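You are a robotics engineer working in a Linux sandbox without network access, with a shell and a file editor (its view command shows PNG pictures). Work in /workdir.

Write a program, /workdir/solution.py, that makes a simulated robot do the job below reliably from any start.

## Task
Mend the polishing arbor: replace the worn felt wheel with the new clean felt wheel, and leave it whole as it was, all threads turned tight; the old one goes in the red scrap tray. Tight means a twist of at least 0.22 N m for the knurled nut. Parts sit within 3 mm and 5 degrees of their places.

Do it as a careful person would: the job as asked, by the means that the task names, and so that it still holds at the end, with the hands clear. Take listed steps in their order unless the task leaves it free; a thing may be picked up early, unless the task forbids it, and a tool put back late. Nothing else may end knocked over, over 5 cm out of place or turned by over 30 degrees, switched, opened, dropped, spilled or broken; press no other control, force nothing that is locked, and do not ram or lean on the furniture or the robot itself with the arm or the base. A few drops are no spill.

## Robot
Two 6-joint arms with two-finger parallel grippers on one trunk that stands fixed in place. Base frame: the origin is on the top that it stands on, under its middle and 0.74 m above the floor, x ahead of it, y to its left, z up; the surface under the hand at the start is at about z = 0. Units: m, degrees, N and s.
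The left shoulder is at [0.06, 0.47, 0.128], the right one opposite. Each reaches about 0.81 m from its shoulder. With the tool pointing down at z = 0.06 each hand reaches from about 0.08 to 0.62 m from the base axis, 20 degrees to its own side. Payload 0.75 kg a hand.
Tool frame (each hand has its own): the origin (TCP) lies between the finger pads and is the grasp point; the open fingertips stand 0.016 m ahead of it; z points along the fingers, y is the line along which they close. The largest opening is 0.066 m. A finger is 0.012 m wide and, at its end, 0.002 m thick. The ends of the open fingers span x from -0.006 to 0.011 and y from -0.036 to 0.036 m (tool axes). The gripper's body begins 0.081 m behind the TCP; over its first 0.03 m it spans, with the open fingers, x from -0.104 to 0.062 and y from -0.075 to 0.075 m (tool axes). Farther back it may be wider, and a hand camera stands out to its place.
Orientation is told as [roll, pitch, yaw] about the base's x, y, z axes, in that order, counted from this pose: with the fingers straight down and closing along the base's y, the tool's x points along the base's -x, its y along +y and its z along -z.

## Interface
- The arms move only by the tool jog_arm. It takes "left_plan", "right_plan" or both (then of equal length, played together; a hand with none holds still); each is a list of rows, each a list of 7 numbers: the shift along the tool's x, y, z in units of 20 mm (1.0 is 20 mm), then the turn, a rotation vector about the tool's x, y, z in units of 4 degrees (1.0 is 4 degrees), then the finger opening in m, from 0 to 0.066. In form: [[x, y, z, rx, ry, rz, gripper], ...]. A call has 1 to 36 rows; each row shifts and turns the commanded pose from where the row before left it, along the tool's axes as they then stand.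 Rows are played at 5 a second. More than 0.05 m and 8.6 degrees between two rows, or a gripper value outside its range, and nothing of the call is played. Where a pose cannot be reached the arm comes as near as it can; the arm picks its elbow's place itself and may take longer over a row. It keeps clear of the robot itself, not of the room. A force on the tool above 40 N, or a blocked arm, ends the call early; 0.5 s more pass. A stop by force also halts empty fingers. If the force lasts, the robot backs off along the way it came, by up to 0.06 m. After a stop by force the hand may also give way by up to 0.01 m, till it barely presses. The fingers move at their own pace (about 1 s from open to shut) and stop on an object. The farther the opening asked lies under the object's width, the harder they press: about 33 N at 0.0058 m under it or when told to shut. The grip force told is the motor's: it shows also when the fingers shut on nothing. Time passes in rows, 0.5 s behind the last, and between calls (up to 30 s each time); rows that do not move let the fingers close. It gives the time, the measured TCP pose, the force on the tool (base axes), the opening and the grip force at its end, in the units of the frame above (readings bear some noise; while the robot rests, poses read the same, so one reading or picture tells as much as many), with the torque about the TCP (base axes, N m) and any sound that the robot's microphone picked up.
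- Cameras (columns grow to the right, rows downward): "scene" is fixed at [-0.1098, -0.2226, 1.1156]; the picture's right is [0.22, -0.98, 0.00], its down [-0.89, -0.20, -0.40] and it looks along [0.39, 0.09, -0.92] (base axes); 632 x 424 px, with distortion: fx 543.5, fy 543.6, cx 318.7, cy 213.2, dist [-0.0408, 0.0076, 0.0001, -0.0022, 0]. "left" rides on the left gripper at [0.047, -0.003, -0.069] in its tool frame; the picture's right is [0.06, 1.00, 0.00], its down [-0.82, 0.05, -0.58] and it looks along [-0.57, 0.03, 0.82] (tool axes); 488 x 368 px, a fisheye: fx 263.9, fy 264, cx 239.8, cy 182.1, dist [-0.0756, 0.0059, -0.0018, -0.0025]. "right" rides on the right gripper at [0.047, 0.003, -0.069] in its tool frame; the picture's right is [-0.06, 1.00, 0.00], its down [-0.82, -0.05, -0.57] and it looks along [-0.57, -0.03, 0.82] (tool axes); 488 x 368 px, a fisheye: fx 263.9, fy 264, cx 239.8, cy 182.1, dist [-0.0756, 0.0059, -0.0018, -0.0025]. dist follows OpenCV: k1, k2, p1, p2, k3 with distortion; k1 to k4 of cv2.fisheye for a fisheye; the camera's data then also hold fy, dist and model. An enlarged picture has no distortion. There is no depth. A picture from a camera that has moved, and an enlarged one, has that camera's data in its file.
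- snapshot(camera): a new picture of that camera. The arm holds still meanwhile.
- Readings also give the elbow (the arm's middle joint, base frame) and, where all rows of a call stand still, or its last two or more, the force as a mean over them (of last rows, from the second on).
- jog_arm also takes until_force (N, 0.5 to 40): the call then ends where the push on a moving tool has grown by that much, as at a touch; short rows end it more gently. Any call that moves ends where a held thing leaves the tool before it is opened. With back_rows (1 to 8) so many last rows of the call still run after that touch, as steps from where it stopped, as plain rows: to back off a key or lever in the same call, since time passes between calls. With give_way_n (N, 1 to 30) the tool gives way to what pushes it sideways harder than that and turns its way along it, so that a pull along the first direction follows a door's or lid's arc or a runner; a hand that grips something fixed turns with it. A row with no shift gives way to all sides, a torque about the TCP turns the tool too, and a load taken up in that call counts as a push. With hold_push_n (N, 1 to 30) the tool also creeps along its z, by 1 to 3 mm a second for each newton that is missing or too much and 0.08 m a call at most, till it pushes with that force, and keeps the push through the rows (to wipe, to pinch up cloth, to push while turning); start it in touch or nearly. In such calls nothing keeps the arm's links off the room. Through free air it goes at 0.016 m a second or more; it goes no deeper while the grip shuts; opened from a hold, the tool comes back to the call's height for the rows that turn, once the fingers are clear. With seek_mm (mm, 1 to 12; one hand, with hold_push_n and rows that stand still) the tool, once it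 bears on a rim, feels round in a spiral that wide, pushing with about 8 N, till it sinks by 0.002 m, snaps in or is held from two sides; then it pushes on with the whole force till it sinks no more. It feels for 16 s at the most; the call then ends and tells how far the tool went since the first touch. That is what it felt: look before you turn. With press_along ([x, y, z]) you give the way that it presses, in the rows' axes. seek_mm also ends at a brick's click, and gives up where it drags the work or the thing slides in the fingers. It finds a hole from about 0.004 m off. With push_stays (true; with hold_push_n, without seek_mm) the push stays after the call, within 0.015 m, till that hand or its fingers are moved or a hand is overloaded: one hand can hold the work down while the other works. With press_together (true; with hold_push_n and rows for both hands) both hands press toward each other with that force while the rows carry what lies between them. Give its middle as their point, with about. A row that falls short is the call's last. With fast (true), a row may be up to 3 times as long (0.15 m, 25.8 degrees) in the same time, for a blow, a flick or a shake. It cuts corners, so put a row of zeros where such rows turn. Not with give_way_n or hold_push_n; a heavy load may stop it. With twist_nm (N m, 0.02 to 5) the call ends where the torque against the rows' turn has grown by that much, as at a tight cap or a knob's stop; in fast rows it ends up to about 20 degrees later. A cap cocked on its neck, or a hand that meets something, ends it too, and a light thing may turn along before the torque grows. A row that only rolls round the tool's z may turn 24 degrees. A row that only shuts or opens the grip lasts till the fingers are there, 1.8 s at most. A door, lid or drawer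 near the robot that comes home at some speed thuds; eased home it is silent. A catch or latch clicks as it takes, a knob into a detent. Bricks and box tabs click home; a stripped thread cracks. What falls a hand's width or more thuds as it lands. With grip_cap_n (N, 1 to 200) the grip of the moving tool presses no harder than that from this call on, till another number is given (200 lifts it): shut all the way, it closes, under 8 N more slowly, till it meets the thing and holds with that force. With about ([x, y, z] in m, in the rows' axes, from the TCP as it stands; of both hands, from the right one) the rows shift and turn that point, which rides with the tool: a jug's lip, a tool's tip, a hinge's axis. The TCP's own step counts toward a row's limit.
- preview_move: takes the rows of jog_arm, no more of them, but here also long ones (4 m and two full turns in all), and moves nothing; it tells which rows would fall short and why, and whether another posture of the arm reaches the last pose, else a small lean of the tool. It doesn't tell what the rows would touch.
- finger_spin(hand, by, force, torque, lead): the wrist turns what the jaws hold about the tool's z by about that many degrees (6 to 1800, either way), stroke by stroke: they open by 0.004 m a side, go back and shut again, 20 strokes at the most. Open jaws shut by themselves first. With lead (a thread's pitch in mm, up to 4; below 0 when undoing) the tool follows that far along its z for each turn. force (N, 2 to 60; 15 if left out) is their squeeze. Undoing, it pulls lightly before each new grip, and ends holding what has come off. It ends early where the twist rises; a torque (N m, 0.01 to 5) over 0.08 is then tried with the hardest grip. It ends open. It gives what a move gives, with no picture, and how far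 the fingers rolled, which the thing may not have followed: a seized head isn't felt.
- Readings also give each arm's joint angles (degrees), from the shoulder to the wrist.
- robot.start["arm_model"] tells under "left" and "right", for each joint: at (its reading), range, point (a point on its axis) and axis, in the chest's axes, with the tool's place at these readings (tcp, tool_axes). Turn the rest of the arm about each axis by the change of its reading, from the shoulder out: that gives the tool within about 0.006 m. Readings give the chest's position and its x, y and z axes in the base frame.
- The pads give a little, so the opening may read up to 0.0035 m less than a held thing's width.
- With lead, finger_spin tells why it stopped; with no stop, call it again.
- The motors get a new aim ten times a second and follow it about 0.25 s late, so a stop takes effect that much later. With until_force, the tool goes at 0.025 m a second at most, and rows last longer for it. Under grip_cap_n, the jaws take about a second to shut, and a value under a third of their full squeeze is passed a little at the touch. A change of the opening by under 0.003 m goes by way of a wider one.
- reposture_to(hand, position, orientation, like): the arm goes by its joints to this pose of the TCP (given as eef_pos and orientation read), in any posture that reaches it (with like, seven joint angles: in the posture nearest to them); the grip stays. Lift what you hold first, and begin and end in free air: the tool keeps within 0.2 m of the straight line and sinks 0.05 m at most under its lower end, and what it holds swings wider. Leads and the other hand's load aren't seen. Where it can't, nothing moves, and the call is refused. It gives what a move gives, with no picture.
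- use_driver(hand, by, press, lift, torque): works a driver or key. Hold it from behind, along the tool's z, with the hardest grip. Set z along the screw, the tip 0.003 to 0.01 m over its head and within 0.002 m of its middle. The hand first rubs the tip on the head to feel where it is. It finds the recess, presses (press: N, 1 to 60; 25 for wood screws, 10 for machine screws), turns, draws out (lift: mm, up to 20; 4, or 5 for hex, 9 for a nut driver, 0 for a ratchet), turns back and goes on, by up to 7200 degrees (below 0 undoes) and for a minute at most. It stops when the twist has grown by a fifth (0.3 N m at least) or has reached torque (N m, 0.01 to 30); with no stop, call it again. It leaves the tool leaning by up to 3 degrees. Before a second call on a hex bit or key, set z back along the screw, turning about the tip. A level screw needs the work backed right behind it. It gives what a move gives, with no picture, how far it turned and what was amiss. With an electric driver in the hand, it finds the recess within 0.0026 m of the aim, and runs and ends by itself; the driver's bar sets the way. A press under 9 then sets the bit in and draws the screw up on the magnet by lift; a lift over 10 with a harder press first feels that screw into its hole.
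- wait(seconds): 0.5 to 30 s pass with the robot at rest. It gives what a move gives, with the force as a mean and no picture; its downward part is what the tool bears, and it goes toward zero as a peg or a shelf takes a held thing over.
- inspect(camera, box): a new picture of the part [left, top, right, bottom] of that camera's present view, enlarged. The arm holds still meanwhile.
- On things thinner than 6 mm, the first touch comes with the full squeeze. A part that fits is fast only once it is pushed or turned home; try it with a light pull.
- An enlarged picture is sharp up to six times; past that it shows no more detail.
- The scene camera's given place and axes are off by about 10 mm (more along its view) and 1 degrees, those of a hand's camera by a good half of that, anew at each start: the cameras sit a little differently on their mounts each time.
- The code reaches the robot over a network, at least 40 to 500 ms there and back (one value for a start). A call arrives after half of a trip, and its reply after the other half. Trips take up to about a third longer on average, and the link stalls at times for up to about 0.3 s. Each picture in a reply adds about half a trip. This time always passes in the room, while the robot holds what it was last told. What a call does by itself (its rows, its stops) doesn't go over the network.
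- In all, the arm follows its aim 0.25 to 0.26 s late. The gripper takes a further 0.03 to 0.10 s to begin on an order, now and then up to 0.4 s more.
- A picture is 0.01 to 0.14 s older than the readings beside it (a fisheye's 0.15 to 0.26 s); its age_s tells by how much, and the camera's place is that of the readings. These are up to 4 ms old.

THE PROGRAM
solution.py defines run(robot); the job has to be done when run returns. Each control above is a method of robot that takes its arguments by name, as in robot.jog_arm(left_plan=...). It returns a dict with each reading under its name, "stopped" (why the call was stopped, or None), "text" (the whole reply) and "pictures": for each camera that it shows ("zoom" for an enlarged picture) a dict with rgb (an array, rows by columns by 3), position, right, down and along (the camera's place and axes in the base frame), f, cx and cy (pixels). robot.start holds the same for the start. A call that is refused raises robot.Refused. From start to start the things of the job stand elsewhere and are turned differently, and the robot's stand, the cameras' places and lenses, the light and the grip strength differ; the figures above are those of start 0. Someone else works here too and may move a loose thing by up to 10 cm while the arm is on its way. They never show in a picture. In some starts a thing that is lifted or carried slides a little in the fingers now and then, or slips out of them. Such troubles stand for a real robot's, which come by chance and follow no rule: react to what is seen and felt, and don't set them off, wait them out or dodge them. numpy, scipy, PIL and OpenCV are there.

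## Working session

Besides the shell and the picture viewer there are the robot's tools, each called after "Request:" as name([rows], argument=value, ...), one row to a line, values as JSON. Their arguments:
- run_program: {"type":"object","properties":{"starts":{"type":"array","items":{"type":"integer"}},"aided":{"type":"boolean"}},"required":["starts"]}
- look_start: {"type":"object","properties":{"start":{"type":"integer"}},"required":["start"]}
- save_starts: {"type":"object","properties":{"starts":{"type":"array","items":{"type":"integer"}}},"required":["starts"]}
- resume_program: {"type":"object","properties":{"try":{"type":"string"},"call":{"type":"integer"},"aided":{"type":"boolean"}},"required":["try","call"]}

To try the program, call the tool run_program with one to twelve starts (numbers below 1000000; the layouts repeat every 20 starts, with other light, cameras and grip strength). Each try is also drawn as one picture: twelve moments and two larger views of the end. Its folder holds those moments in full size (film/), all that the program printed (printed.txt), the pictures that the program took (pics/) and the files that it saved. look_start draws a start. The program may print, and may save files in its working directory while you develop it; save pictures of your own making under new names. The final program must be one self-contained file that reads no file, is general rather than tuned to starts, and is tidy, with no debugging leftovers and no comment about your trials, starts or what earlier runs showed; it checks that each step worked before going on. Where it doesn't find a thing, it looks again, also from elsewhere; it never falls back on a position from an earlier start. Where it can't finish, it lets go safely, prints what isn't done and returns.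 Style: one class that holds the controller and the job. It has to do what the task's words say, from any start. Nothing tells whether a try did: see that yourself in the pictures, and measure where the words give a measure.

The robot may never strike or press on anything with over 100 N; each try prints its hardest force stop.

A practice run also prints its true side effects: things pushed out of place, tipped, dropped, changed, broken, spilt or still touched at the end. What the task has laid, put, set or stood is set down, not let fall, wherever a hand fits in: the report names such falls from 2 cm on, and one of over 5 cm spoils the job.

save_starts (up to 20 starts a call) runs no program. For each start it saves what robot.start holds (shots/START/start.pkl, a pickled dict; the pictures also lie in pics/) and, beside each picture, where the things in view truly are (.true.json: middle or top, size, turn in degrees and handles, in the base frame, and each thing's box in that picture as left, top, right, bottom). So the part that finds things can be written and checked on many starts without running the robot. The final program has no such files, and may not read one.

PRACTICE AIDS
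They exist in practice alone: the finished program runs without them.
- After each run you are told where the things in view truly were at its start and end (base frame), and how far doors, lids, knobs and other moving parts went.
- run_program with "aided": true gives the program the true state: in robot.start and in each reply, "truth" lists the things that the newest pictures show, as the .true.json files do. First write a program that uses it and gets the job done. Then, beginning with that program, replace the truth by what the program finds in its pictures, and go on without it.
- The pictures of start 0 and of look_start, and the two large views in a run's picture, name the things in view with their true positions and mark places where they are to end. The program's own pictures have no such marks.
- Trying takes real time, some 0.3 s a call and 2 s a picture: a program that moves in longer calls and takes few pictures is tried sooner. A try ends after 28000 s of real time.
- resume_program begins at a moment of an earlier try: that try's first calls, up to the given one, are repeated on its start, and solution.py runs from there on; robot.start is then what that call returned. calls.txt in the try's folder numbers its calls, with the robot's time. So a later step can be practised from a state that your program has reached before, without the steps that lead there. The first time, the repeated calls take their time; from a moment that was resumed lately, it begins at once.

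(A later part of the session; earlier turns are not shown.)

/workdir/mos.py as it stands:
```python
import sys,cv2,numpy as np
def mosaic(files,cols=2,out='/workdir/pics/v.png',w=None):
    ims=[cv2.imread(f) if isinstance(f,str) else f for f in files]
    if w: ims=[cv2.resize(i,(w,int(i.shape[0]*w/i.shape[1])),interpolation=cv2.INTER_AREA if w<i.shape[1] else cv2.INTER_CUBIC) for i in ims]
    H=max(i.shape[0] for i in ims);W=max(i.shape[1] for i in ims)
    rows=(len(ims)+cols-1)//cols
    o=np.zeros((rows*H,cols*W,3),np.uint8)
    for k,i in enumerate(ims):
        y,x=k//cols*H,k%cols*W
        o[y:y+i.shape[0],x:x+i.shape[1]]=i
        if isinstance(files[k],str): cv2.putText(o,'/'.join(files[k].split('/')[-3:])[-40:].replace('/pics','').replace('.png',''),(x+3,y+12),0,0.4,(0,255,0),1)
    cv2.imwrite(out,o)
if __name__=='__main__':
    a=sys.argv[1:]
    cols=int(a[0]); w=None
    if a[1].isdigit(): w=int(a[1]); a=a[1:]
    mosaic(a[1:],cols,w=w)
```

View /workdir/runs/039_start0/film.png

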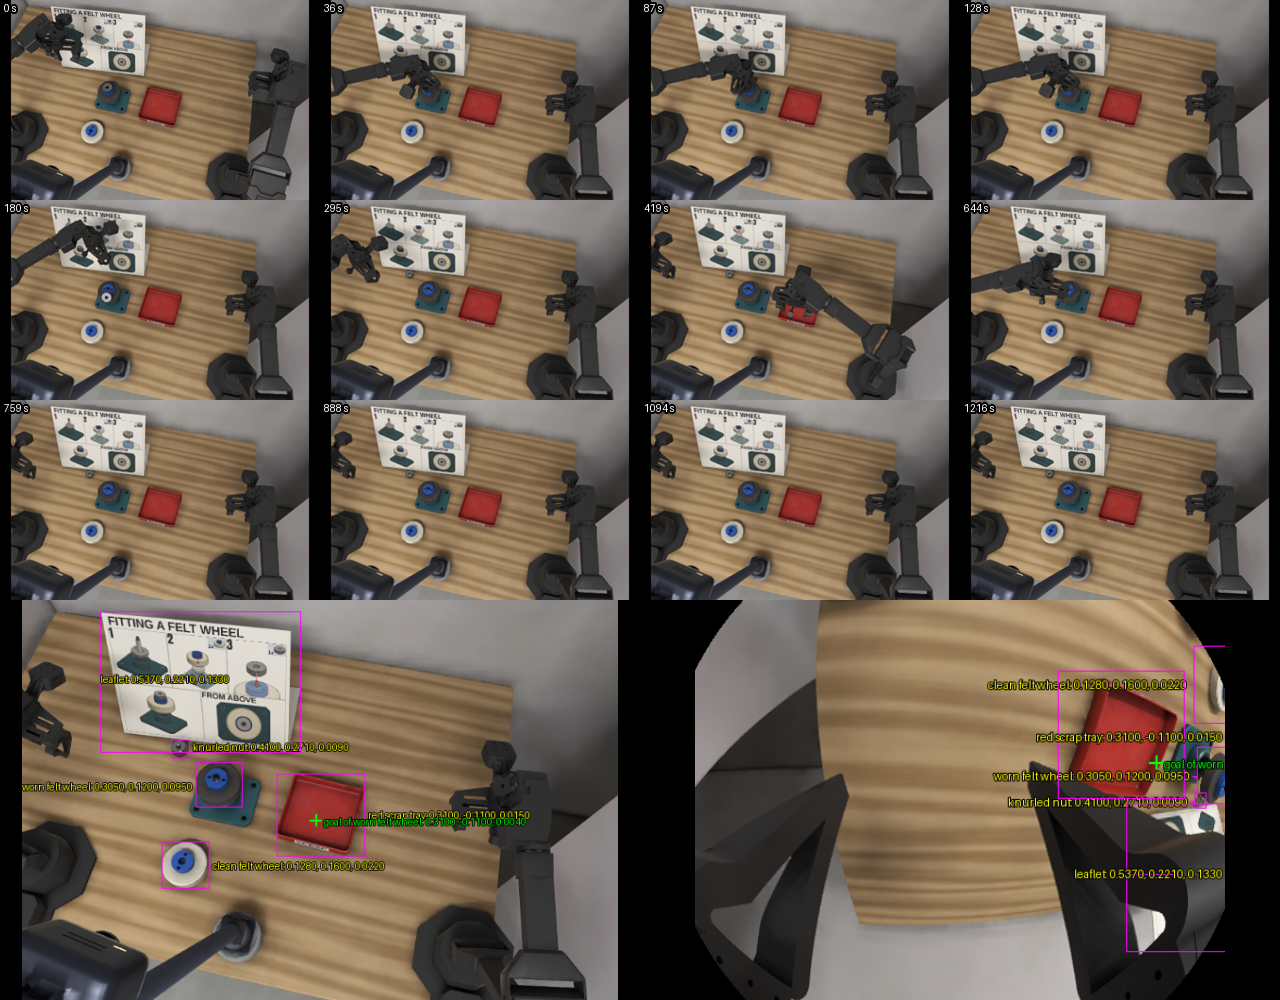

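```bash
cd /workdir/runs; f(){ grep -v -e '^   fit' -e CREEP -e TWIST 039_start$1/log.txt | cut -c1-${3:-210} | tail -$2; }; echo ---4; f 4 42 260; echo ---11; f 11 14;  echo ---8; f 8 14
```

```text
---4
#341 552s jog_ar l 2  [315.8  10.7 210.9] [3.4, -55.8, -62.9] F [4.0, -6.9, 0.3] M 0.04 g 0.0472 31.4 
#342 554s jog_ar l 2  [316.1  11.2 205.4] [3.5, -55.6, -63.1] F [-0.1, -0.6, 1.1] M 0.0 g 0.0472 32.0 
#343 555s jog_ar l 2  [316.3  11.1 204.8] [3.6, -55.8, -63.1] F [0.6, -1.4, 2.7] M 0.07 g 0.0472 31.9 
#344 556s jog_ar l 2  [316.2  10.5 198.1] [3.6, -55.6, -63.3] F [0.8, -0.3, 2.1] M 0.06 g 0.0472 32.1 
#345 558s jog_ar l 2  [318.1  10.8 198.9] [3.8, -56.1, -62.8] F [1.9, -5.0, 0.4] M 0.03 g 0.0472 32.0 
#346 559s jog_ar l 2  [318.3   9.8 192.1] [4.0, -55.7, -63.0] F [0.4, -0.6, 3.8] M 0.07 g 0.0472 32.2 
#347 560s jog_ar l 2  [319.4  10.3 192.1] [4.2, -56.0, -62.9] F [4.3, -7.8, -0.9] M 0.08 g 0.0472 32.4 
#348 562s jog_ar l 2  [319.5  10.2 187. ] [4.0, -55.8, -62.7] F [0.1, -0.7, 0.7] M 0.0 g 0.0472 32.1 
#349 563s jog_ar l 2  [321.7  10.8 187.7] [4.3, -56.2, -62.2] F [0.1, -2.0, 2.2] M 0.13 g 0.0472 31.8 
#350 565s jog_ar l 2  [322.8  11.4 181.5] [5.0, -55.9, -62.7] F [0.0, -0.9, 2.9] M 0.1 g 0.0472 31.1 
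#351 566s jog_ar l 2  [323.6  10.5 179.9] [5.3, -56.2, -63.0] F [0.8, -1.1, 2.6] M 0.07 g 0.0472 31.2 
#352 567s jog_ar l 2  [325.5  10.3 178.2] [5.6, -56.8, -62.7] F [-0.3, -1.4, 2.0] M 0.13 g 0.0472 31.8 
#353 569s jog_ar l 2  [329.    9.6 174.9] [7.1, -57.6, -63.5] F [-0.5, -1.8, 2.2] M 0.14 g 0.0472 31.7 
#354 570s jog_ar l 3  [334.2   8.6 180.4] [7.6, -59.5, -62.9] F [0.6, -4.1, -0.2] M 0.23 g 0.0472 31.4 
LOWER clean wheel 122.0/3 122.7/0 116.6/2 117.0/0 109.1/1 108.9/1 107.4/2 100.6/3 102.0/0 94.1/3 94.3/0 88.8/1 88.2/3 81.5/2 82.3/0 75.5/4 75.5/-1 70.4/1 71.1/2 64.9/3 63.3/3 61.6/2 58.3/2 63.8/-0
HOLD False clean wheel mm   0.0   0.0   0.0 deg   0.0   0.0   0.0 pos [34.   0.1 31. ]
#357 575s jog_ar l 2  [315.8  12.  213.3] [3.8, -55.2, -63.5] F [3.4, -5.2, -4.3] M -0.02 g 0.0472 31.8 
#359 577s jog_ar l 2  [311.7  12.  244.1] [2.4, -55.6, -62.9] F [3.7, -6.7, 0.7] M 0.04 g 0.0472 31.4 
#360 578s jog_ar l 2  [311.8  12.5 242.7] [2.7, -55.8, -63.1] F [3.9, -6.8, 1.1] M 0.0 g 0.0472 32.0 
LOWER clean wheel 121.3/-8 127.5/1 126.1/1
HOLD False clean wheel mm   0.0   0.0   0.0 deg   0.0   0.0   0.0 pos [34.   0.1 31. ]
#365 585s jog_ar l 2  [307.4  17.8 304.8] [2.4, -55.5, -63.2] F [4.8, -9.3, 2.4] M 0.04 g 0.0472 31.5 
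#366 586s jog_ar l 2  [307.4  17.7 303. ] [2.4, -55.6, -63.2] F [4.5, -9.1, 1.6] M -0.02 g 0.0472 32.0 
LOWER clean wheel 183.3/-7 188.2/2 186.4/2
HOLD False clean wheel mm   0.0   0.0   0.0 deg   0.0   0.0   0.0 pos [34.   0.1 31. ]
#371 593s jog_ar l 2  [303.8  25.7 368.6] [2.4, -55.7, -63.1] F [4.0, -7.9, 3.7] M 0.02 g 0.0472 31.9 
#372 594s jog_ar l 2  [303.8  25.  367. ] [2.5, -55.8, -63.2] F [3.6, -7.0, 3.6] M 0.03 g 0.0472 31.8 
LOWER clean wheel 247.1/-7 252.0/4 250.4/4
HOLD False clean wheel mm   0.0   0.0   0.0 deg   0.0   0.0   0.0 pos [34.   0.1 31. ]
Setback: the clean wheel does not go down on the flange.
RECOVER
== saved recover375 at call 375
#376 602s jog_ar l 13  [145.9  69.2 223.7] [3.0, -43.8, -78.5] F [0.4, -1.0, 3.2] M 0.01 g 0.0472 31.9 
#377 604s jog_ar l 6  [147.8  64.1 151.5] [3.3, -44.1, -78.1] F [0.9, -1.4, 2.7] M 0.08 g 0.0472 31.6 
Stopped: row 1 steps farther than a row can; nothing moved. Not done: mount the clean wheel; put on the nut and tighten it.
STEP recover
RECOVER
== saved recover379 at call 379
The hands could not be cleared: row 1 steps farther than a row can; nothing moved.
STEP <lambda>
The hands could not be cleared: row 1 steps farther than a row can; nothing moved.
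STEP <lambda>
---11
== saved recover166 at call 166
#168 293s jog_ar l 3  [ 93.2 114.2 197.9] [-10.9, -65.2, -71.5] F [0.2, 2.7, 0.3] M -0.03 g 0.066 0.1 
#169 295s jog_ar l 5  [ 97.  115.3 223.2] [-16.4, -62.1, -66.4] F [0.0, -1.1, -6.5] M 0.05 g 0.066 0.1 
#176 307s jog_ar l 2  [ 88.5 108.1 267.1] [-14.2, -65.8, -72.8] F [-0.1, -1.1, -4.5] M 0.09 g 0.066 0.1 
#184 321s jog_ar l 20  [ 97.5 134.7 273.9] [-5.3, -62.8, -80.0] F [13.9, -0.8, -7.3] M 0.1 g 0.066 0.2 left hand out of reach, approached as far as the arm can: row 4 (row 4: joint 6 at its end (1 is at the sho
NOTE nut [ 77.3 121.3   0. ] tilt 0.0 yaw 6.2  UPTURNED
   TRUTH [{'name': 'knurled nut', 'centre': [0.07, 0.112, 0.009], 'size': [0.042, 0.042, 0.017], 'yaw': 134.0, 'tilt': 180, 'foot_top_z': [0.0, 0.017]}]
Stopped: row 1 steps farther than a row can; nothing moved. Not done: take off the nut; put the worn wheel in the tray; mount the clean wheel; put on the nut and tighten it.
STEP recover
RECOVER
== saved recover187 at call 187
STEP <lambda>
The hands could not be cleared: row 1 steps farther than a row can; nothing moved.
STEP <lambda>
---8
Setback: dropped on purpose.
RECOVER
== saved recover273 at call 273
#275 398s jog_ar l 3  [311.3  25.1 189. ] [5.0, -7.6, -65.7] F [1.9, -3.1, 0.3] M -0.02 g 0.0661 0.1 
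#276 399s jog_ar l 5  [311.3  26.2 230.8] [5.1, -8.0, -65.6] F [-5.7, 11.3, -5.8] M -0.01 g 0.0661 0.0 
NOTE nut [622.2  -1.5  -7.8] tilt 34.7 yaw 1.8  
   TRUTH [{'name': 'knurled nut', 'centre': [0.274, -0.104, 0.009], 'size': [0.042, 0.042, 0.017], 'yaw': -158.0, 'tilt': 180, 'foot_top_z': [0.0, 0.017]}]
Stopped: the work is out of reach. Not done: put on the nut and tighten it.
STEP recover
RECOVER
== saved recover290 at call 290
STEP <lambda>
#291 424s jog_ar l 18  [258.  423.6 243.8] [4.3, -1.8, -18.1] F [4.4, -2.7, 2.8] M 0.01 g 0.0661 0.0 
STEP <lambda>
```

```bash
cd /workdir/runs; grep -v -e '^   fit' -e CREEP -e TWIST 039_start5/log.txt | cut -c1-210 | sed -n '/STEP scrap/,$p' | head -64
```

```text
STEP scrap_worn_wheel
#288 548s jog_ar r 7  [  77.5 -182.1  189. ] [1.8, 0.0, 85.6] F [0.1, 1.4, -5.0] M -0.02 g 0.0656 0.1 
#289 550s jog_ar r 10  [200.5 -32.5 194.1] [2.7, -0.6, 71.8] F [-3.9, -12.0, -4.8] M -0.01 g 0.0656 0.0 
#292 555s jog_ar r 2  [203.4 -28.6 154.3] [2.3, -0.5, 71.8] F [-0.5, 1.6, 4.2] M 0.0 g 0.0656 0.1 
NOTE worn wheel [203.  -30.9  73.4] tilt 0.2 yaw 90.6 stack 
#296 560s jog_ar r 2  [203.7 -29.7 187.1] [2.2, 0.1, 71.3] F [0.4, 1.9, -4.9] M -0.01 g 0.0656 0.0 
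NOTE worn wheel [202.8 -31.4  73. ] tilt 0.2 yaw 90.7 stack 
#299 564s jog_ar r 2  [203.7 -29.2 152.4] [1.8, -0.7, 71.2] F [2.0, 2.4, 2.4] M 0.06 g 0.0656 0.0 
NOTE worn wheel [203.2 -31.   73.1] tilt 0.2 yaw 90.5 stack 
#302 568s jog_ar r 2  [202.8 -29.5 125.9] [2.0, -0.7, 71.1] F [0.0, 2.4, 3.5] M 0.03 g 0.0656 0.2 
NOTE worn wheel [203.3 -31.   73.2] tilt 0.2 yaw 90.4 stack 
#307 576s jog_ar r 3  [202.9 -30.6 121.4] [1.9, -0.5, 71.1] F [-0.8, 0.1, 2.2] M 0.03 g 0.0474 33.4 
#308 579s jog_ar r 12  [202.1 -31.7 186.2] [2.0, 0.0, 71.1] F [1.6, 3.6, 1.1] M -0.01 g 0.0 25.9 stopped in row 12 (right hand): the held thing left the tool; the commanded pose is now the measured one
Setback: the worn wheel slipped out of the fingers.
RECOVER
== saved recover308 at call 308
#310 583s jog_ar r 3  [200.9 -32.  184. ] [2.6, 0.2, 71.2] F [2.6, 8.7, 3.3] M 0.0 g 0.066 0.1 
#311 584s jog_ar r 5  [198.5 -33.3 221.4] [3.4, 0.5, 71.5] F [-4.3, -11.2, -6.1] M 0.01 g 0.066 0.0 
NOTE worn wheel [202.7 -30.9  73.2] tilt 0.1 yaw -87.8 stack 
#314 588s jog_ar r 2  [203.5 -30.5 191.7] [2.3, -0.4, 71.1] F [5.5, 13.5, 3.3] M -0.02 g 0.066 0.1 
NOTE worn wheel [202.9 -30.8  72.8] tilt 0.2 yaw -88.0 stack 
#317 592s jog_ar r 2  [202.4 -29.3 154.1] [2.0, -0.9, 71.4] F [0.8, 1.0, 3.4] M -0.02 g 0.066 0.0 
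NOTE worn wheel [202.9 -30.6  72.9] tilt 0.1 yaw -88.3 stack 
#320 596s jog_ar r 2  [201.  -29.3 122.4] [2.1, -0.4, 71.6] F [0.2, 1.9, 4.4] M 0.0 g 0.066 0.0 
NOTE worn wheel [203.  -30.6  73.2] tilt 0.1 yaw -88.8 stack 
#327 605s jog_ar r 3  [203.  -29.8 121.6] [2.0, -0.6, 71.2] F [1.1, 3.1, -0.4] M -0.01 g 0.0474 33.2 
#328 608s jog_ar r 11  [202.9 -30.7 187.9] [2.0, -0.1, 71.3] F [-2.2, -5.1, -6.3] M -0.03 g 0.0474 32.5 
HOLD True worn wheel mm  -0.2  -0.3  -0.2 deg   0.1  -0.0  -0.1 pos [ 1.2  0.  47.9]
#331 614s jog_ar r 11  [ 208.9 -261.6  193.8] [2.6, -1.2, 54.0] F [4.0, 6.3, 0.5] M 0.0 g 0.0474 33.3 
#332 616s jog_ar r 5  [ 207.  -262.1  109.1] [2.3, -0.3, 53.8] F [1.1, 1.0, 3.5] M -0.01 g 0.0474 33.4 
NOTE tray [ 216.5 -165.4   -1. ] tilt 4.6 yaw 172.3  
   TRUTH [{'name': 'red scrap tray', 'centre': [0.214, -0.187, 0.021], 'size': [0.17, 0.16, 0.03], 'yaw': -98.0, 'tilt': 4, 'foot_top_z': [0.0, 0.043]}]
Setback: the tray has to be reached another way.
RECOVER
== saved recover336 at call 336
#337 622s jog_ar r 5  [ 207.2 -263.8  187.6] [2.2, 0.4, 53.8] F [-0.4, 0.9, -6.1] M 0.0 g 0.0474 32.8 
#338 625s jog_ar r 11  [ 77.5 -79.3 188.6] [1.4, -0.6, 86.4] F [-1.3, -9.3, -5.0] M -0.01 g 0.0474 32.7 
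#339 626s jog_ar r 3  [ 79.6 -78.  119.4] [1.8, -1.4, 86.5] F [0.3, 0.8, 1.5] M 0.01 g 0.0474 33.1 
#342 630s jog_ar r 3  [ 79.5 -77.6 184.8] [1.5, -0.8, 86.0] F [0.1, 1.1, -6.5] M 0.04 g 0.0474 33.5 
#343 633s jog_ar r 8  [  79.5 -240.5  194.2] [2.0, -2.3, 84.9] F [1.0, 8.3, 1.3] M 0.0 g 0.0474 33.0 
#344 635s jog_ar r 5  [  79.4 -236.4  120.3] [2.1, -1.2, 84.3] F [-0.1, 1.2, 3.1] M 0.04 g 0.0474 33.2 
#347 638s jog_ar r 3  [  79.  -238.6  187.7] [2.1, -0.7, 84.0] F [0.1, 0.9, -6.3] M 0.0 g 0.0474 32.6 
#348 640s jog_ar r 6  [ 138.  -160.3  189.5] [2.3, -0.5, 75.0] F [-1.8, -7.7, -4.6] M 0.01 g 0.0474 32.3 
#349 642s jog_ar r 3  [ 142.4 -156.2  121.9] [2.1, -0.8, 75.0] F [0.7, 0.3, 2.1] M 0.04 g 0.0474 33.0 
#352 645s jog_ar r 3  [ 141.9 -156.5  184. ] [2.3, -0.3, 74.7] F [-0.1, 0.7, -6.1] M -0.01 g 0.0474 32.6 
#353 648s jog_ar r 8  [ 222.6 -298.1  193.3] [2.5, -0.3, 46.4] F [5.6, 5.2, 1.5] M -0.01 g 0.0474 32.9 
#354 650s jog_ar r 5  [ 219.9 -299.2  120.3] [2.5, 0.1, 45.8] F [0.4, 1.0, 2.7] M 0.01 g 0.0474 33.4 
#357 653s jog_ar r 3  [ 216.9 -301.1  187.1] [2.7, 0.6, 45.7] F [0.7, 0.3, -6.9] M 0.0 g 0.0474 32.5 
#358 656s jog_ar r 10  [218.3 -97.9 189.4] [1.8, -0.4, 65.9] F [-3.3, -9.7, -5.1] M 0.0 g 0.0474 32.7 
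#359 658s jog_ar r 3  [223.  -96.1 123.4] [2.2, -0.7, 66.3] F [1.5, 1.2, 14.4] M 0.14 g 0.0477 33.4 
Stopped: there is no room on the bench. Not done: put the worn wheel in the tray; mount the clean wheel; put on the nut and tighten it.
STEP recover
RECOVER
== saved recover361 at call 361
#362 661s jog_ar r 3  [223.  -98.1 182.1] [2.1, -0.1, 66.0] F [0.2, 0.7, -6.5] M -0.02 g 0.0475 33.1 
#363 664s jog_ar r 8  [ 78.7 -78.9 190.2] [1.6, -1.1, 86.5] F [0.0, 1.7, -0.3] M 0.0 g 0.0475 33.0 
#364 665s jog_ar r 3  [ 79.4 -78.9 120.4] [1.7, -1.2, 86.5] F [-0.1, 0.8, 2.5] M 0.03 g 0.0475 32.8 
#367 669s jog_ar r 3  [ 79.6 -81.6 185.3] [1.7, -0.9, 86.6] F [0.1, 0.7, -6.7] M -0.01 g 0.0475 32.8 
#368 671s jog_ar r 8  [  77.8 -237.7  196.3] [1.8, -2.0, 84.7] F [0.5, 6.8, 1.0] M -0.03 g 0.0475 33.4 
#369 673s jog_ar r 5  [  80.1 -237.6  120.4] [2.2, -1.3, 84.3] F [-0.7, 0.6, 3.3] M 0.04 g 0.0475 33.2 
#372 676s jog_ar r 3  [  80.1 -239.   185.4] [2.1, -0.9, 83.7] F [-0.7, 0.5, -6.3] M -0.01 g 0.0475 33.2 
#373 678s jog_ar r 6  [ 138.6 -162.3  191.7] [2.3, -0.4, 74.8] F [-2.1, -7.1, -3.7] M 0.01 g 0.0475 33.2 
#374 680s jog_ar r 5  [ 141.3 -156.   122. ] [2.0, -1.1, 75.2] F [-0.2, 0.6, 2.3] M 0.05 g 0.0475 32.8 
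#377 684s jog_ar r 3  [ 141.9 -156.2  186.3] [2.0, -0.4, 74.9] F [0.8, 1.0, -7.5] M -0.03 g 0.0475 32.4 
```

```bash
cd /workdir/runs; f(){ grep -v -e '^   fit' -e CREEP -e TWIST 039_start$1/log.txt | cut -c1-${3:-190} | sed -n "$2"; }; echo ---4; f 4 '/STEP mount/,$p' | head -40; echo ---11; f 11 '/INJECT/,$p' | grep -v TRUTHx | head -50
```

```text
---4
STEP mount_clean_wheel
#156 295s jog_ar r 6  [ 311.  -213.1  191.1] [3.3, -14.2, 46.8] F [0.9, 0.6, -4.6] M 0.0 g 0.0659 0.2 
#157 298s jog_ar r 11  [ 259.8 -430.9  240.8] [1.7, 3.5, 13.9] F [0.5, 0.0, -3.7] M -0.03 g 0.0659 0.1 
#158 302s jog_ar l 18  [300.8  18.3 166.7] [2.7, -6.8, -60.5] F [-4.9, 11.3, -4.6] M 0.0 g 0.0657 0.1 
#164 311s jog_ar l 2  [303.4  19.4 167.9] [2.1, -6.2, -60.2] F [-7.2, 12.3, -3.7] M 0.01 g 0.0657 0.1 
#165 314s jog_ar l 9  [319.2 199.3 180.4] [1.5, -8.1, -52.1] F [6.1, -6.8, 2.3] M 0.02 g 0.0657 0.1 
#166 315s jog_ar l 3  [324.1 197.9 113.7] [1.7, -7.6, -51.5] F [0.8, -0.7, 2.8] M 0.05 g 0.0657 0.1 
NOTE clean wheel [318.4 204.    0.6] tilt 0.2 yaw -82.5  
   TRUTH [{'name': 'clean felt wheel', 'centre': [0.318, 0.204, 0.022], 'size': [0.1, 0.1, 0.044], 'yaw': -82.0, 'tilt': 0, 'foot_top_z': [0.0, 0.044]}]
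#169 319s jog_ar l 2  [322.3 198.7  74.5] [1.4, -7.5, -52.5] F [0.5, -1.6, 3.7] M 0.0 g 0.0657 0.1 
NOTE clean wheel [318.5 203.7   0.6] tilt 0.2 yaw -82.5  
   TRUTH [{'name': 'clean felt wheel', 'centre': [0.318, 0.204, 0.022], 'size': [0.1, 0.1, 0.044], 'yaw': -82.0, 'tilt': 0, 'foot_top_z': [0.0, 0.044]}]
#172 324s jog_ar l 2  [321.8 200.3  44.8] [1.5, -7.8, -52.6] F [-0.3, 0.8, 6.8] M 0.01 g 0.0654 0.2 
NOTE clean wheel [318.1 203.7   0.5] tilt 0.4 yaw -82.4  
   TRUTH [{'name': 'clean felt wheel', 'centre': [0.318, 0.204, 0.022], 'size': [0.1, 0.1, 0.044], 'yaw': -82.0, 'tilt': 0, 'foot_top_z': [0.0, 0.044]}]
#180 334s jog_ar l 3  [317.7 204.5  48. ] [1.6, -7.7, -52.3] F [0.4, -1.3, 0.5] M -0.04 g 0.0472 33.0 
#181 337s jog_ar l 11  [311.6 211.1 115.9] [1.5, -7.4, -52.4] F [0.9, -1.3, -7.2] M 0.01 g 0.0472 32.7 
HOLD True clean wheel mm   0.3   0.0   0.0 deg  -0.1  -0.0  -0.1 pos [ 6.2 -0.1 49.2]
#184 342s jog_ar l 3  [299.6 223.4 187.2] [1.5, -7.5, -52.3] F [0.3, -0.3, -7.2] M 0.01 g 0.0472 32.5 
#185 345s jog_ar l 10  [299.6  33.9 200.9] [2.1, -7.2, -59.5] F [-6.2, 12.1, -6.9] M -0.04 g 0.0472 32.8 
HOLD True clean wheel mm   0.0  -0.0   0.0 deg   0.0   0.0  -0.1 pos [ 6.2 -0.1 49.2]
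#188 349s jog_ar l 3  [301.2  30.1 181.9] [2.2, -6.0, -59.9] F [-5.6, 10.8, -4.9] M 0.07 g 0.0472 32.8 
LOWER clean wheel 60.6/2 58.8/2 57.0/3 55.4/2 53.4/5 45.4/3 44.4/-1 42.9/3 42.3/6 40.5/9 34.7/10 34.5/4 34.4/10
HOLD True clean wheel mm   5.9   0.3  -1.4 deg  -0.6   8.8  -0.9 pos [12.1  0.2 47.7]
#207 372s jog_ar l 2  [305.9  16.8 154.7] [1.6, -15.1, -61.2] F [2.5, -8.3, -0.6] M 0.02 g 0.0476 33.0 
LOWER clean wheel 34.4/4 34.6/6 34.4/7
HOLD True clean wheel mm   5.7   0.2  -2.4 deg  -0.5   8.4  -0.3 pos [17.7  0.4 45.4]
#213 380s jog_ar l 2  [305.3  17.  154. ] [1.2, -23.6, -61.8] F [1.2, -5.6, -0.4] M 0.03 g 0.0474 32.9 
LOWER clean wheel 34.4/4 34.3/5 34.4/7
HOLD True clean wheel mm   5.6   0.0  -3.2 deg   0.8   9.2   1.6 pos [23.3  0.4 42.2]
#219 388s jog_ar l 2  [304.6  16.5 153.8] [1.4, -32.6, -60.4] F [-1.5, 1.7, 0.4] M -0.02 g 0.0473 32.7 
LOWER clean wheel 34.7/6 34.7/8 34.7/11
HOLD True clean wheel mm   5.6  -0.1  -4.8 deg   1.0  10.1   0.9 pos [28.9  0.3 37.4]
#225 396s jog_ar l 2  [303.3  16.1 153.4] [2.2, -42.8, -58.9] F [-9.2, 11.4, 3.7] M -0.05 g 0.0475 32.8 
LOWER clean wheel 35.5/8 35.5/10 35.5/12
HOLD True clean wheel mm   5.1  -0.2  -6.4 deg  -2.0  10.9  -2.1 pos [34.   0.1 31. ]
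#231 404s jog_ar l 3  [303.9  11.6 152.7] [3.3, -54.4, -62.2] F [-13.2, 17.2, 4.2] M 0.08 g 0.0477 32.8 
#234 408s jog_ar l 1  [304.9  10.2 153.2] [3.9, -56.6, -62.5] F [-1.1, 2.6, 3.0] M 0.05 g 0.0472 32.2 stopped in row 1 (left hand): the force on the tool passed its limit at 44 N (the readin
LOWER clean wheel 36.3/4 36.7/7 36.6/3
HOLD False clean wheel mm   0.0   0.0   0.0 deg   0.0   0.0   0.0 pos [34.   0.1 31. ]
---11
INJECT nut at [-75.  68. 190.] tilt 0
#103 178s jog_ar l 3  [136.5 146.2 197.3] [0.0, 1.5, -73.8] F [-0.7, 2.6, -2.3] M -0.02 g 0.0565 0.0 heard: thud
#104 181s jog_ar l 3  [136.6 145.6 197.3] [0.0, 1.3, -73.8] F [0.3, 0.5, -0.8] M 0.01 g 0.0 24.9 
Setback: dropped on purpose.
RECOVER
== saved recover104 at call 104
#106 184s jog_ar l 3  [136.2 145.6 197.3] [-0.1, 1.3, -73.8] F [0.5, 1.2, -0.3] M -0.01 g 0.0662 0.0 
#107 186s jog_ar l 5  [137.  146.4 236.4] [0.0, 1.2, -73.8] F [-1.4, 5.2, -5.4] M -0.03 g 0.0662 0.0 
NOTE nut [131.8 147.3  -3. ] tilt 1.5 yaw -1.5  
   TRUTH [{'name': 'knurled nut', 'centre': [0.12, 0.135, 0.009], 'size': [0.042, 0.042, 0.017], 'yaw': -118.0, 'tilt': 0, 'foot_top_z': [0.0, 0.017]}]
#110 192s jog_ar l 10  [127.7 147.1 195.4] [3.0, -27.7, -36.3] F [0.4, -0.6, 4.1] M 0.12 g 0.0662 0.1 
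#111 194s jog_ar l 6  [128.  147.8  94.1] [3.2, -27.9, -36.5] F [-0.9, -2.1, 4.1] M 0.14 g 0.0662 0.1 
NOTE nut [138.1 141.2  -1.1] tilt 1.8 yaw -1.7  
   TRUTH [{'name': 'knurled nut', 'centre': [0.12, 0.135, 0.009], 'size': [0.042, 0.042, 0.017], 'yaw': -118.0, 'tilt': 0, 'foot_top_z': [0.0, 0.017]}]
#114 198s jog_ar l 2  [135.9 143.   54.3] [1.6, -29.4, -35.4] F [-0.7, -1.4, 2.8] M 0.16 g 0.0662 0.2 
NOTE nut [138.3 140.5  -0.7] tilt 2.3 yaw -1.5  
   TRUTH [{'name': 'knurled nut', 'centre': [0.12, 0.135, 0.009], 'size': [0.042, 0.042, 0.017], 'yaw': -118.0, 'tilt': 0, 'foot_top_z': [0.0, 0.017]}]
#117 202s jog_ar l 2  [136.2 142.1  23.7] [1.7, -29.9, -35.1] F [-0.7, -1.3, 4.5] M 0.14 g 0.0662 0.1 
NOTE nut [138.3 140.2   0.6] tilt 2.8 yaw -3.1  
   TRUTH [{'name': 'knurled nut', 'centre': [0.12, 0.135, 0.009], 'size': [0.042, 0.042, 0.017], 'yaw': -118.0, 'tilt': 0, 'foot_top_z': [0.0, 0.017]}]
#127 214s jog_ar l 3  [133.9 140.6  26.4] [1.2, -30.8, -35.4] F [0.8, 3.1, 1.4] M -0.11 g 0.0408 32.4 
#128 217s jog_ar l 11  [132.  141.8  93.4] [1.6, -30.6, -35.7] F [0.0, -0.9, -7.4] M -0.15 g 0.0408 33.0 
#129 219s jog_ar l 6  [130.  140.9 188.6] [1.8, -30.5, -36.1] F [0.8, -1.2, -5.8] M -0.13 g 0.0408 32.3 
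#130 222s jog_ar l 10  [105.1 139.9 196.8] [-0.3, -30.7, -79.0] F [0.0, -7.7, 1.9] M 0.01 g 0.0408 32.7 
INJECT nut at [-105.   63.  190.] tilt 0
#131 224s jog_ar l 3  [105.1 141.  196.2] [-0.2, -30.2, -79.0] F [0.2, 2.6, -1.8] M 0.04 g 0.0557 0.1 heard: thud
#132 226s jog_ar l 3  [105.  139.9 196.7] [-0.4, -30.5, -79.0] F [0.8, -0.8, 1.6] M 0.03 g 0.0002 24.7 
Setback: dropped on purpose.
RECOVER
== saved recover132 at call 132
#134 229s jog_ar l 3  [104.9 140.7 196.6] [-0.5, -30.4, -78.9] F [0.3, -1.0, -0.2] M 0.01 g 0.066 0.1 
#135 231s jog_ar l 5  [104.4 141.9 236.4] [-0.6, -30.4, -79.0] F [-0.1, -1.2, -5.6] M -0.03 g 0.066 0.0 
NOTE nut [128.4  54.2 -11.3] tilt 0.7 yaw 3.6  UPTURNED
   TRUTH [{'name': 'knurled nut', 'centre': [0.119, 0.045, 0.009], 'size': [0.042, 0.042, 0.017], 'yaw': -146.0, 'tilt': 180, 'foot_top_z': [0.0, 0.017]}]
#140 246s jog_ar l 17  [120.4  52.5 189.3] [4.5, -38.3, -1.2] F [0.8, 9.5, -2.9] M -0.16 g 0.066 0.1 
#141 248s jog_ar l 6  [124.3  50.9  84. ] [4.3, -38.6, -0.4] F [-0.4, -2.6, 3.6] M 0.18 g 0.066 0.2 
NOTE nut [135.   50.3   4.3] tilt 3.2 yaw -0.8  UPTURNED
   TRUTH [{'name': 'knurled nut', 'centre': [0.119, 0.045, 0.009], 'size': [0.042, 0.042, 0.017], 'yaw': -146.0, 'tilt': 180, 'foot_top_z': [0.0, 0.017]}]
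#147 260s jog_ar l 2  [130.4  49.5  58.9] [-0.1, -41.1, 2.3] F [-1.0, -1.4, 3.7] M 0.16 g 0.066 0.0 
NOTE nut [135.2  50.9   3.1] tilt 3.5 yaw -3.1  UPTURNED
   TRUTH [{'name': 'knurled nut', 'centre': [0.119, 0.045, 0.009], 'size': [0.042, 0.042, 0.017], 'yaw': -146.0, 'tilt': 180, 'foot_top_z': [0.0, 0.017]}]
#150 264s jog_ar l 2  [129.4  49.2  31. ] [-0.4, -41.5, 2.1] F [-0.7, -0.8, 8.4] M 0.02 g 0.066 0.1 
NOTE nut [134.5  51.5   4.1] tilt 3.8 yaw -1.0  UPTURNED
   TRUTH [{'name': 'knurled nut', 'centre': [0.119, 0.045, 0.009], 'size': [0.042, 0.042, 0.017], 'yaw': -146.0, 'tilt': 180, 'foot_top_z': [0.0, 0.017]}]
#161 277s jog_ar l 3  [129.5  49.1  30.8] [-0.7, -41.7, 2.2] F [1.5, 3.8, 9.1] M -0.23 g 0.0407 32.7 
#162 280s jog_ar l 11  [128.2  52.9  89.5] [1.0, -41.4, 1.0] F [1.0, 0.4, -6.5] M -0.18 g 0.0407 32.3 
#163 282s jog_ar l 6  [127.7  52.5 181.6] [2.4, -40.9, -0.2] F [-0.2, -0.1, -7.0] M -0.16 g 0.0407 32.6 
#164 287s jog_ar l 18  [ 87.  115.3 196.5] [-6.3, -64.8, -76.4] F [-1.6, -7.7, -0.1] M 0.24 g 0.0407 32.7 
INJECT nut at [-135.   42.  190.] tilt 25
#165 288s jog_ar l 3  [ 87.2 115.4 197. ] [-5.9, -65.0, -77.1] F [-0.8, -5.8, -0.9] M 0.12 g 0.056 0.0 heard: thud
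```

View /workdir/runs/039_start5/film.png

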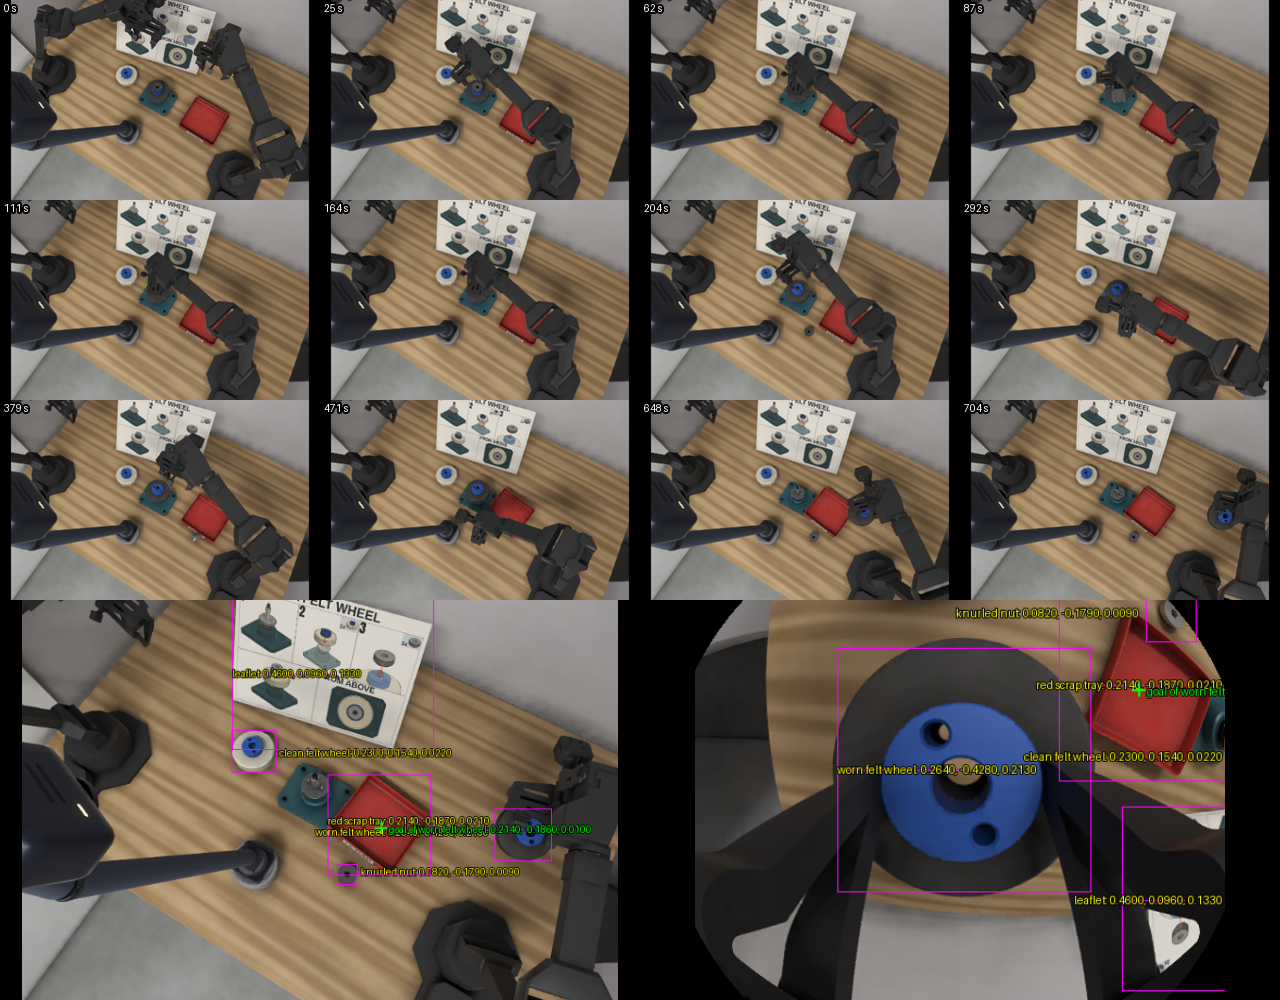

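```bash
cd /workdir/runs; grep -v -e '^   fit' -e CREEP -e TWIST 039_start5/log.txt | cut -c1-200 | awk '/^#/{t=$2+0} t>345 && t<480' | grep -v TRUTHx | head -60; cd 039_start4; ls v20[0-9]*png v21[0-3]*png; cd /workdir; python3 mos.py 3 500 runs/039_start4/v187_left.png runs/039_start4/v206_left.png runs/039_start4/v212_left.png
```

```text
#179 346s jog_ar l 14  [198.9 120.1 278.8] [0.6, -0.6, 0.0] F [-1.5, 8.7, -5.4] M -0.02 g 0.0658 0.1 
#185 363s jog_ar l 14  [260.5 423.5 239.9] [-0.8, 0.1, -13.3] F [3.9, -2.0, 3.7] M -0.03 g 0.0658 0.1 
#186 367s jog_ar r 14  [ 197.4 -119.   281. ] [0.5, 1.6, -0.5] F [-3.7, -8.1, -6.2] M -0.02 g 0.0657 0.0 
#191 384s jog_ar r 15  [ 258.5 -422.4  243. ] [2.1, 1.0, 12.4] F [3.8, 1.3, 3.8] M 0.02 g 0.0657 0.0 
NOTE nut [ 119.1 -275.1   15.1] tilt 89.6 yaw 58.9  UPTURNED
   TRUTH [{'name': 'knurled nut', 'centre': [0.123, -0.262, 0.02], 'size': [0.042, 0.042, 0.017], 'yaw': -32.0, 'tilt': 90, 'foot_top_z': [-0.005, 0.046]}]
#192 388s jog_ar r 11  [ 123.1 -268.3  187.7] [1.7, 0.4, 62.5] F [-1.3, -5.2, -3.5] M 0.0 g 0.0657 0.1 
#193 390s jog_ar r 5  [ 126.  -264.9   94. ] [1.8, -0.3, 62.7] F [0.0, 2.3, 3.8] M 0.04 g 0.0657 0.1 
NOTE nut [ 124.6 -253.8   19.1] tilt 90.3 yaw -117.2  
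   TRUTH [{'name': 'knurled nut', 'centre': [0.123, -0.262, 0.02], 'size': [0.042, 0.042, 0.017], 'yaw': -32.0, 'tilt': 90, 'foot_top_z': [-0.005, 0.046]}]
#199 405s jog_ar r 2  [ 122.1 -258.5   58.7] [2.2, -0.4, 62.2] F [1.0, 1.0, 3.2] M 0.09 g 0.0657 0.1 
NOTE nut [ 124.9 -255.1   18.7] tilt 90.2 yaw -116.6  
   TRUTH [{'name': 'knurled nut', 'centre': [0.123, -0.262, 0.02], 'size': [0.042, 0.042, 0.017], 'yaw': -32.0, 'tilt': 90, 'foot_top_z': [-0.005, 0.046]}]
#202 409s jog_ar r 2  [ 121.8 -259.2   28.8] [2.1, -0.3, 62.5] F [0.6, 0.8, 4.0] M 0.03 g 0.0657 0.1 
NOTE nut [ 125.3 -255.2   19.2] tilt 90.3 yaw -116.7  
   TRUTH [{'name': 'knurled nut', 'centre': [0.123, -0.262, 0.02], 'size': [0.042, 0.042, 0.017], 'yaw': -32.0, 'tilt': 90, 'foot_top_z': [-0.005, 0.046]}]
#210 424s jog_ar r 3  [ 121.4 -261.1   28.4] [2.5, 0.0, 62.1] F [-1.1, -1.9, 0.1] M -0.04 g 0.043 33.1 
#211 427s jog_ar r 11  [ 118.2 -264.6   94.7] [2.2, 0.7, 62.2] F [0.2, 0.4, -8.8] M -0.05 g 0.0429 33.0 
#212 429s jog_ar r 6  [ 115.5 -267.5  186.9] [2.4, 1.2, 62.2] F [0.0, 0.2, -8.2] M -0.03 g 0.0429 32.9 
#213 431s jog_ar r 6  [  96.6 -174.1  188.1] [-4.7, -8.2, 82.5] F [-0.8, -6.6, -5.7] M -0.03 g 0.0429 32.8 
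INJECT nut at [-106. -143.  190.] tilt 10
#214 434s jog_ar r 3  [  96.6 -174.5  188.2] [-4.7, -8.0, 82.5] F [0.2, -0.8, -1.1] M 0.02 g 0.0557 0.0 heard: thud
#215 436s jog_ar r 3  [  96.2 -174.7  188.2] [-4.6, -7.9, 82.5] F [0.6, -1.0, -1.1] M 0.0 g 0.0 24.0 
Setback: dropped on purpose.
RECOVER
== saved recover215 at call 215
#217 439s jog_ar r 3  [  95.5 -174.6  188.6] [-4.9, -8.0, 82.5] F [1.3, 2.5, 0.3] M -0.05 g 0.0661 0.1 
#218 441s jog_ar r 5  [  95.2 -175.1  228.9] [-5.0, -8.0, 82.7] F [-0.1, 0.4, -4.7] M 0.03 g 0.0661 0.1 
NOTE nut [  78.4 -135.6   -6.7] tilt 1.2 yaw 9.9  
   TRUTH [{'name': 'knurled nut', 'centre': [0.083, -0.13, 0.009], 'size': [0.042, 0.042, 0.017], 'yaw': -121.0, 'tilt': 0, 'foot_top_z': [0.0, 0.017]}]
#224 451s jog_ar r 5  [  77.3 -133.7  190.6] [1.5, -0.1, 95.9] F [-0.6, -6.8, -4.5] M 0.01 g 0.0661 0.1 
#225 453s jog_ar r 6  [  79.  -130.8   87.1] [1.5, -0.6, 96.2] F [-0.6, 1.1, 3.6] M 0.01 g 0.0661 0.1 
NOTE nut [  80.4 -132.2   -1.7] tilt 0.7 yaw 7.8  
   TRUTH [{'name': 'knurled nut', 'centre': [0.083, -0.13, 0.009], 'size': [0.042, 0.042, 0.017], 'yaw': -121.0, 'tilt': 0, 'foot_top_z': [0.0, 0.017]}]
#228 458s jog_ar r 2  [  79.7 -129.7   50.1] [1.5, -0.6, 96.3] F [0.1, 1.4, 4.4] M 0.06 g 0.066 0.0 
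NOTE nut [  81.1 -132.2   -1. ] tilt 0.8 yaw 6.7  
   TRUTH [{'name': 'knurled nut', 'centre': [0.083, -0.13, 0.009], 'size': [0.042, 0.042, 0.017], 'yaw': -121.0, 'tilt': 0, 'foot_top_z': [0.0, 0.017]}]
#231 463s jog_ar r 2  [  81.  -130.3   21.5] [1.3, -0.8, 96.2] F [0.0, 2.0, 4.3] M -0.09 g 0.066 0.0 
NOTE nut [  81.3 -131.8   -0.6] tilt 0.8 yaw 5.7  
   TRUTH [{'name': 'knurled nut', 'centre': [0.083, -0.13, 0.009], 'size': [0.042, 0.042, 0.017], 'yaw': -121.0, 'tilt': 0, 'foot_top_z': [0.0, 0.017]}]
#239 473s jog_ar r 3  [  80.4 -129.2   20.9] [1.5, -0.7, 96.2] F [-0.2, 0.3, 0.0] M 0.03 g 0.0411 32.5 
#240 476s jog_ar r 11  [  79.6 -130.8   86.7] [1.8, 0.1, 96.2] F [0.9, 1.3, -6.2] M 0.0 g 0.0411 32.1 
#241 478s jog_ar r 6  [  78.8 -130.8  187. ] [2.1, 0.9, 96.3] F [-0.5, 0.8, -7.1] M -0.02 g 0.0411 32.7 
v206_left.png
v212_left.png
```

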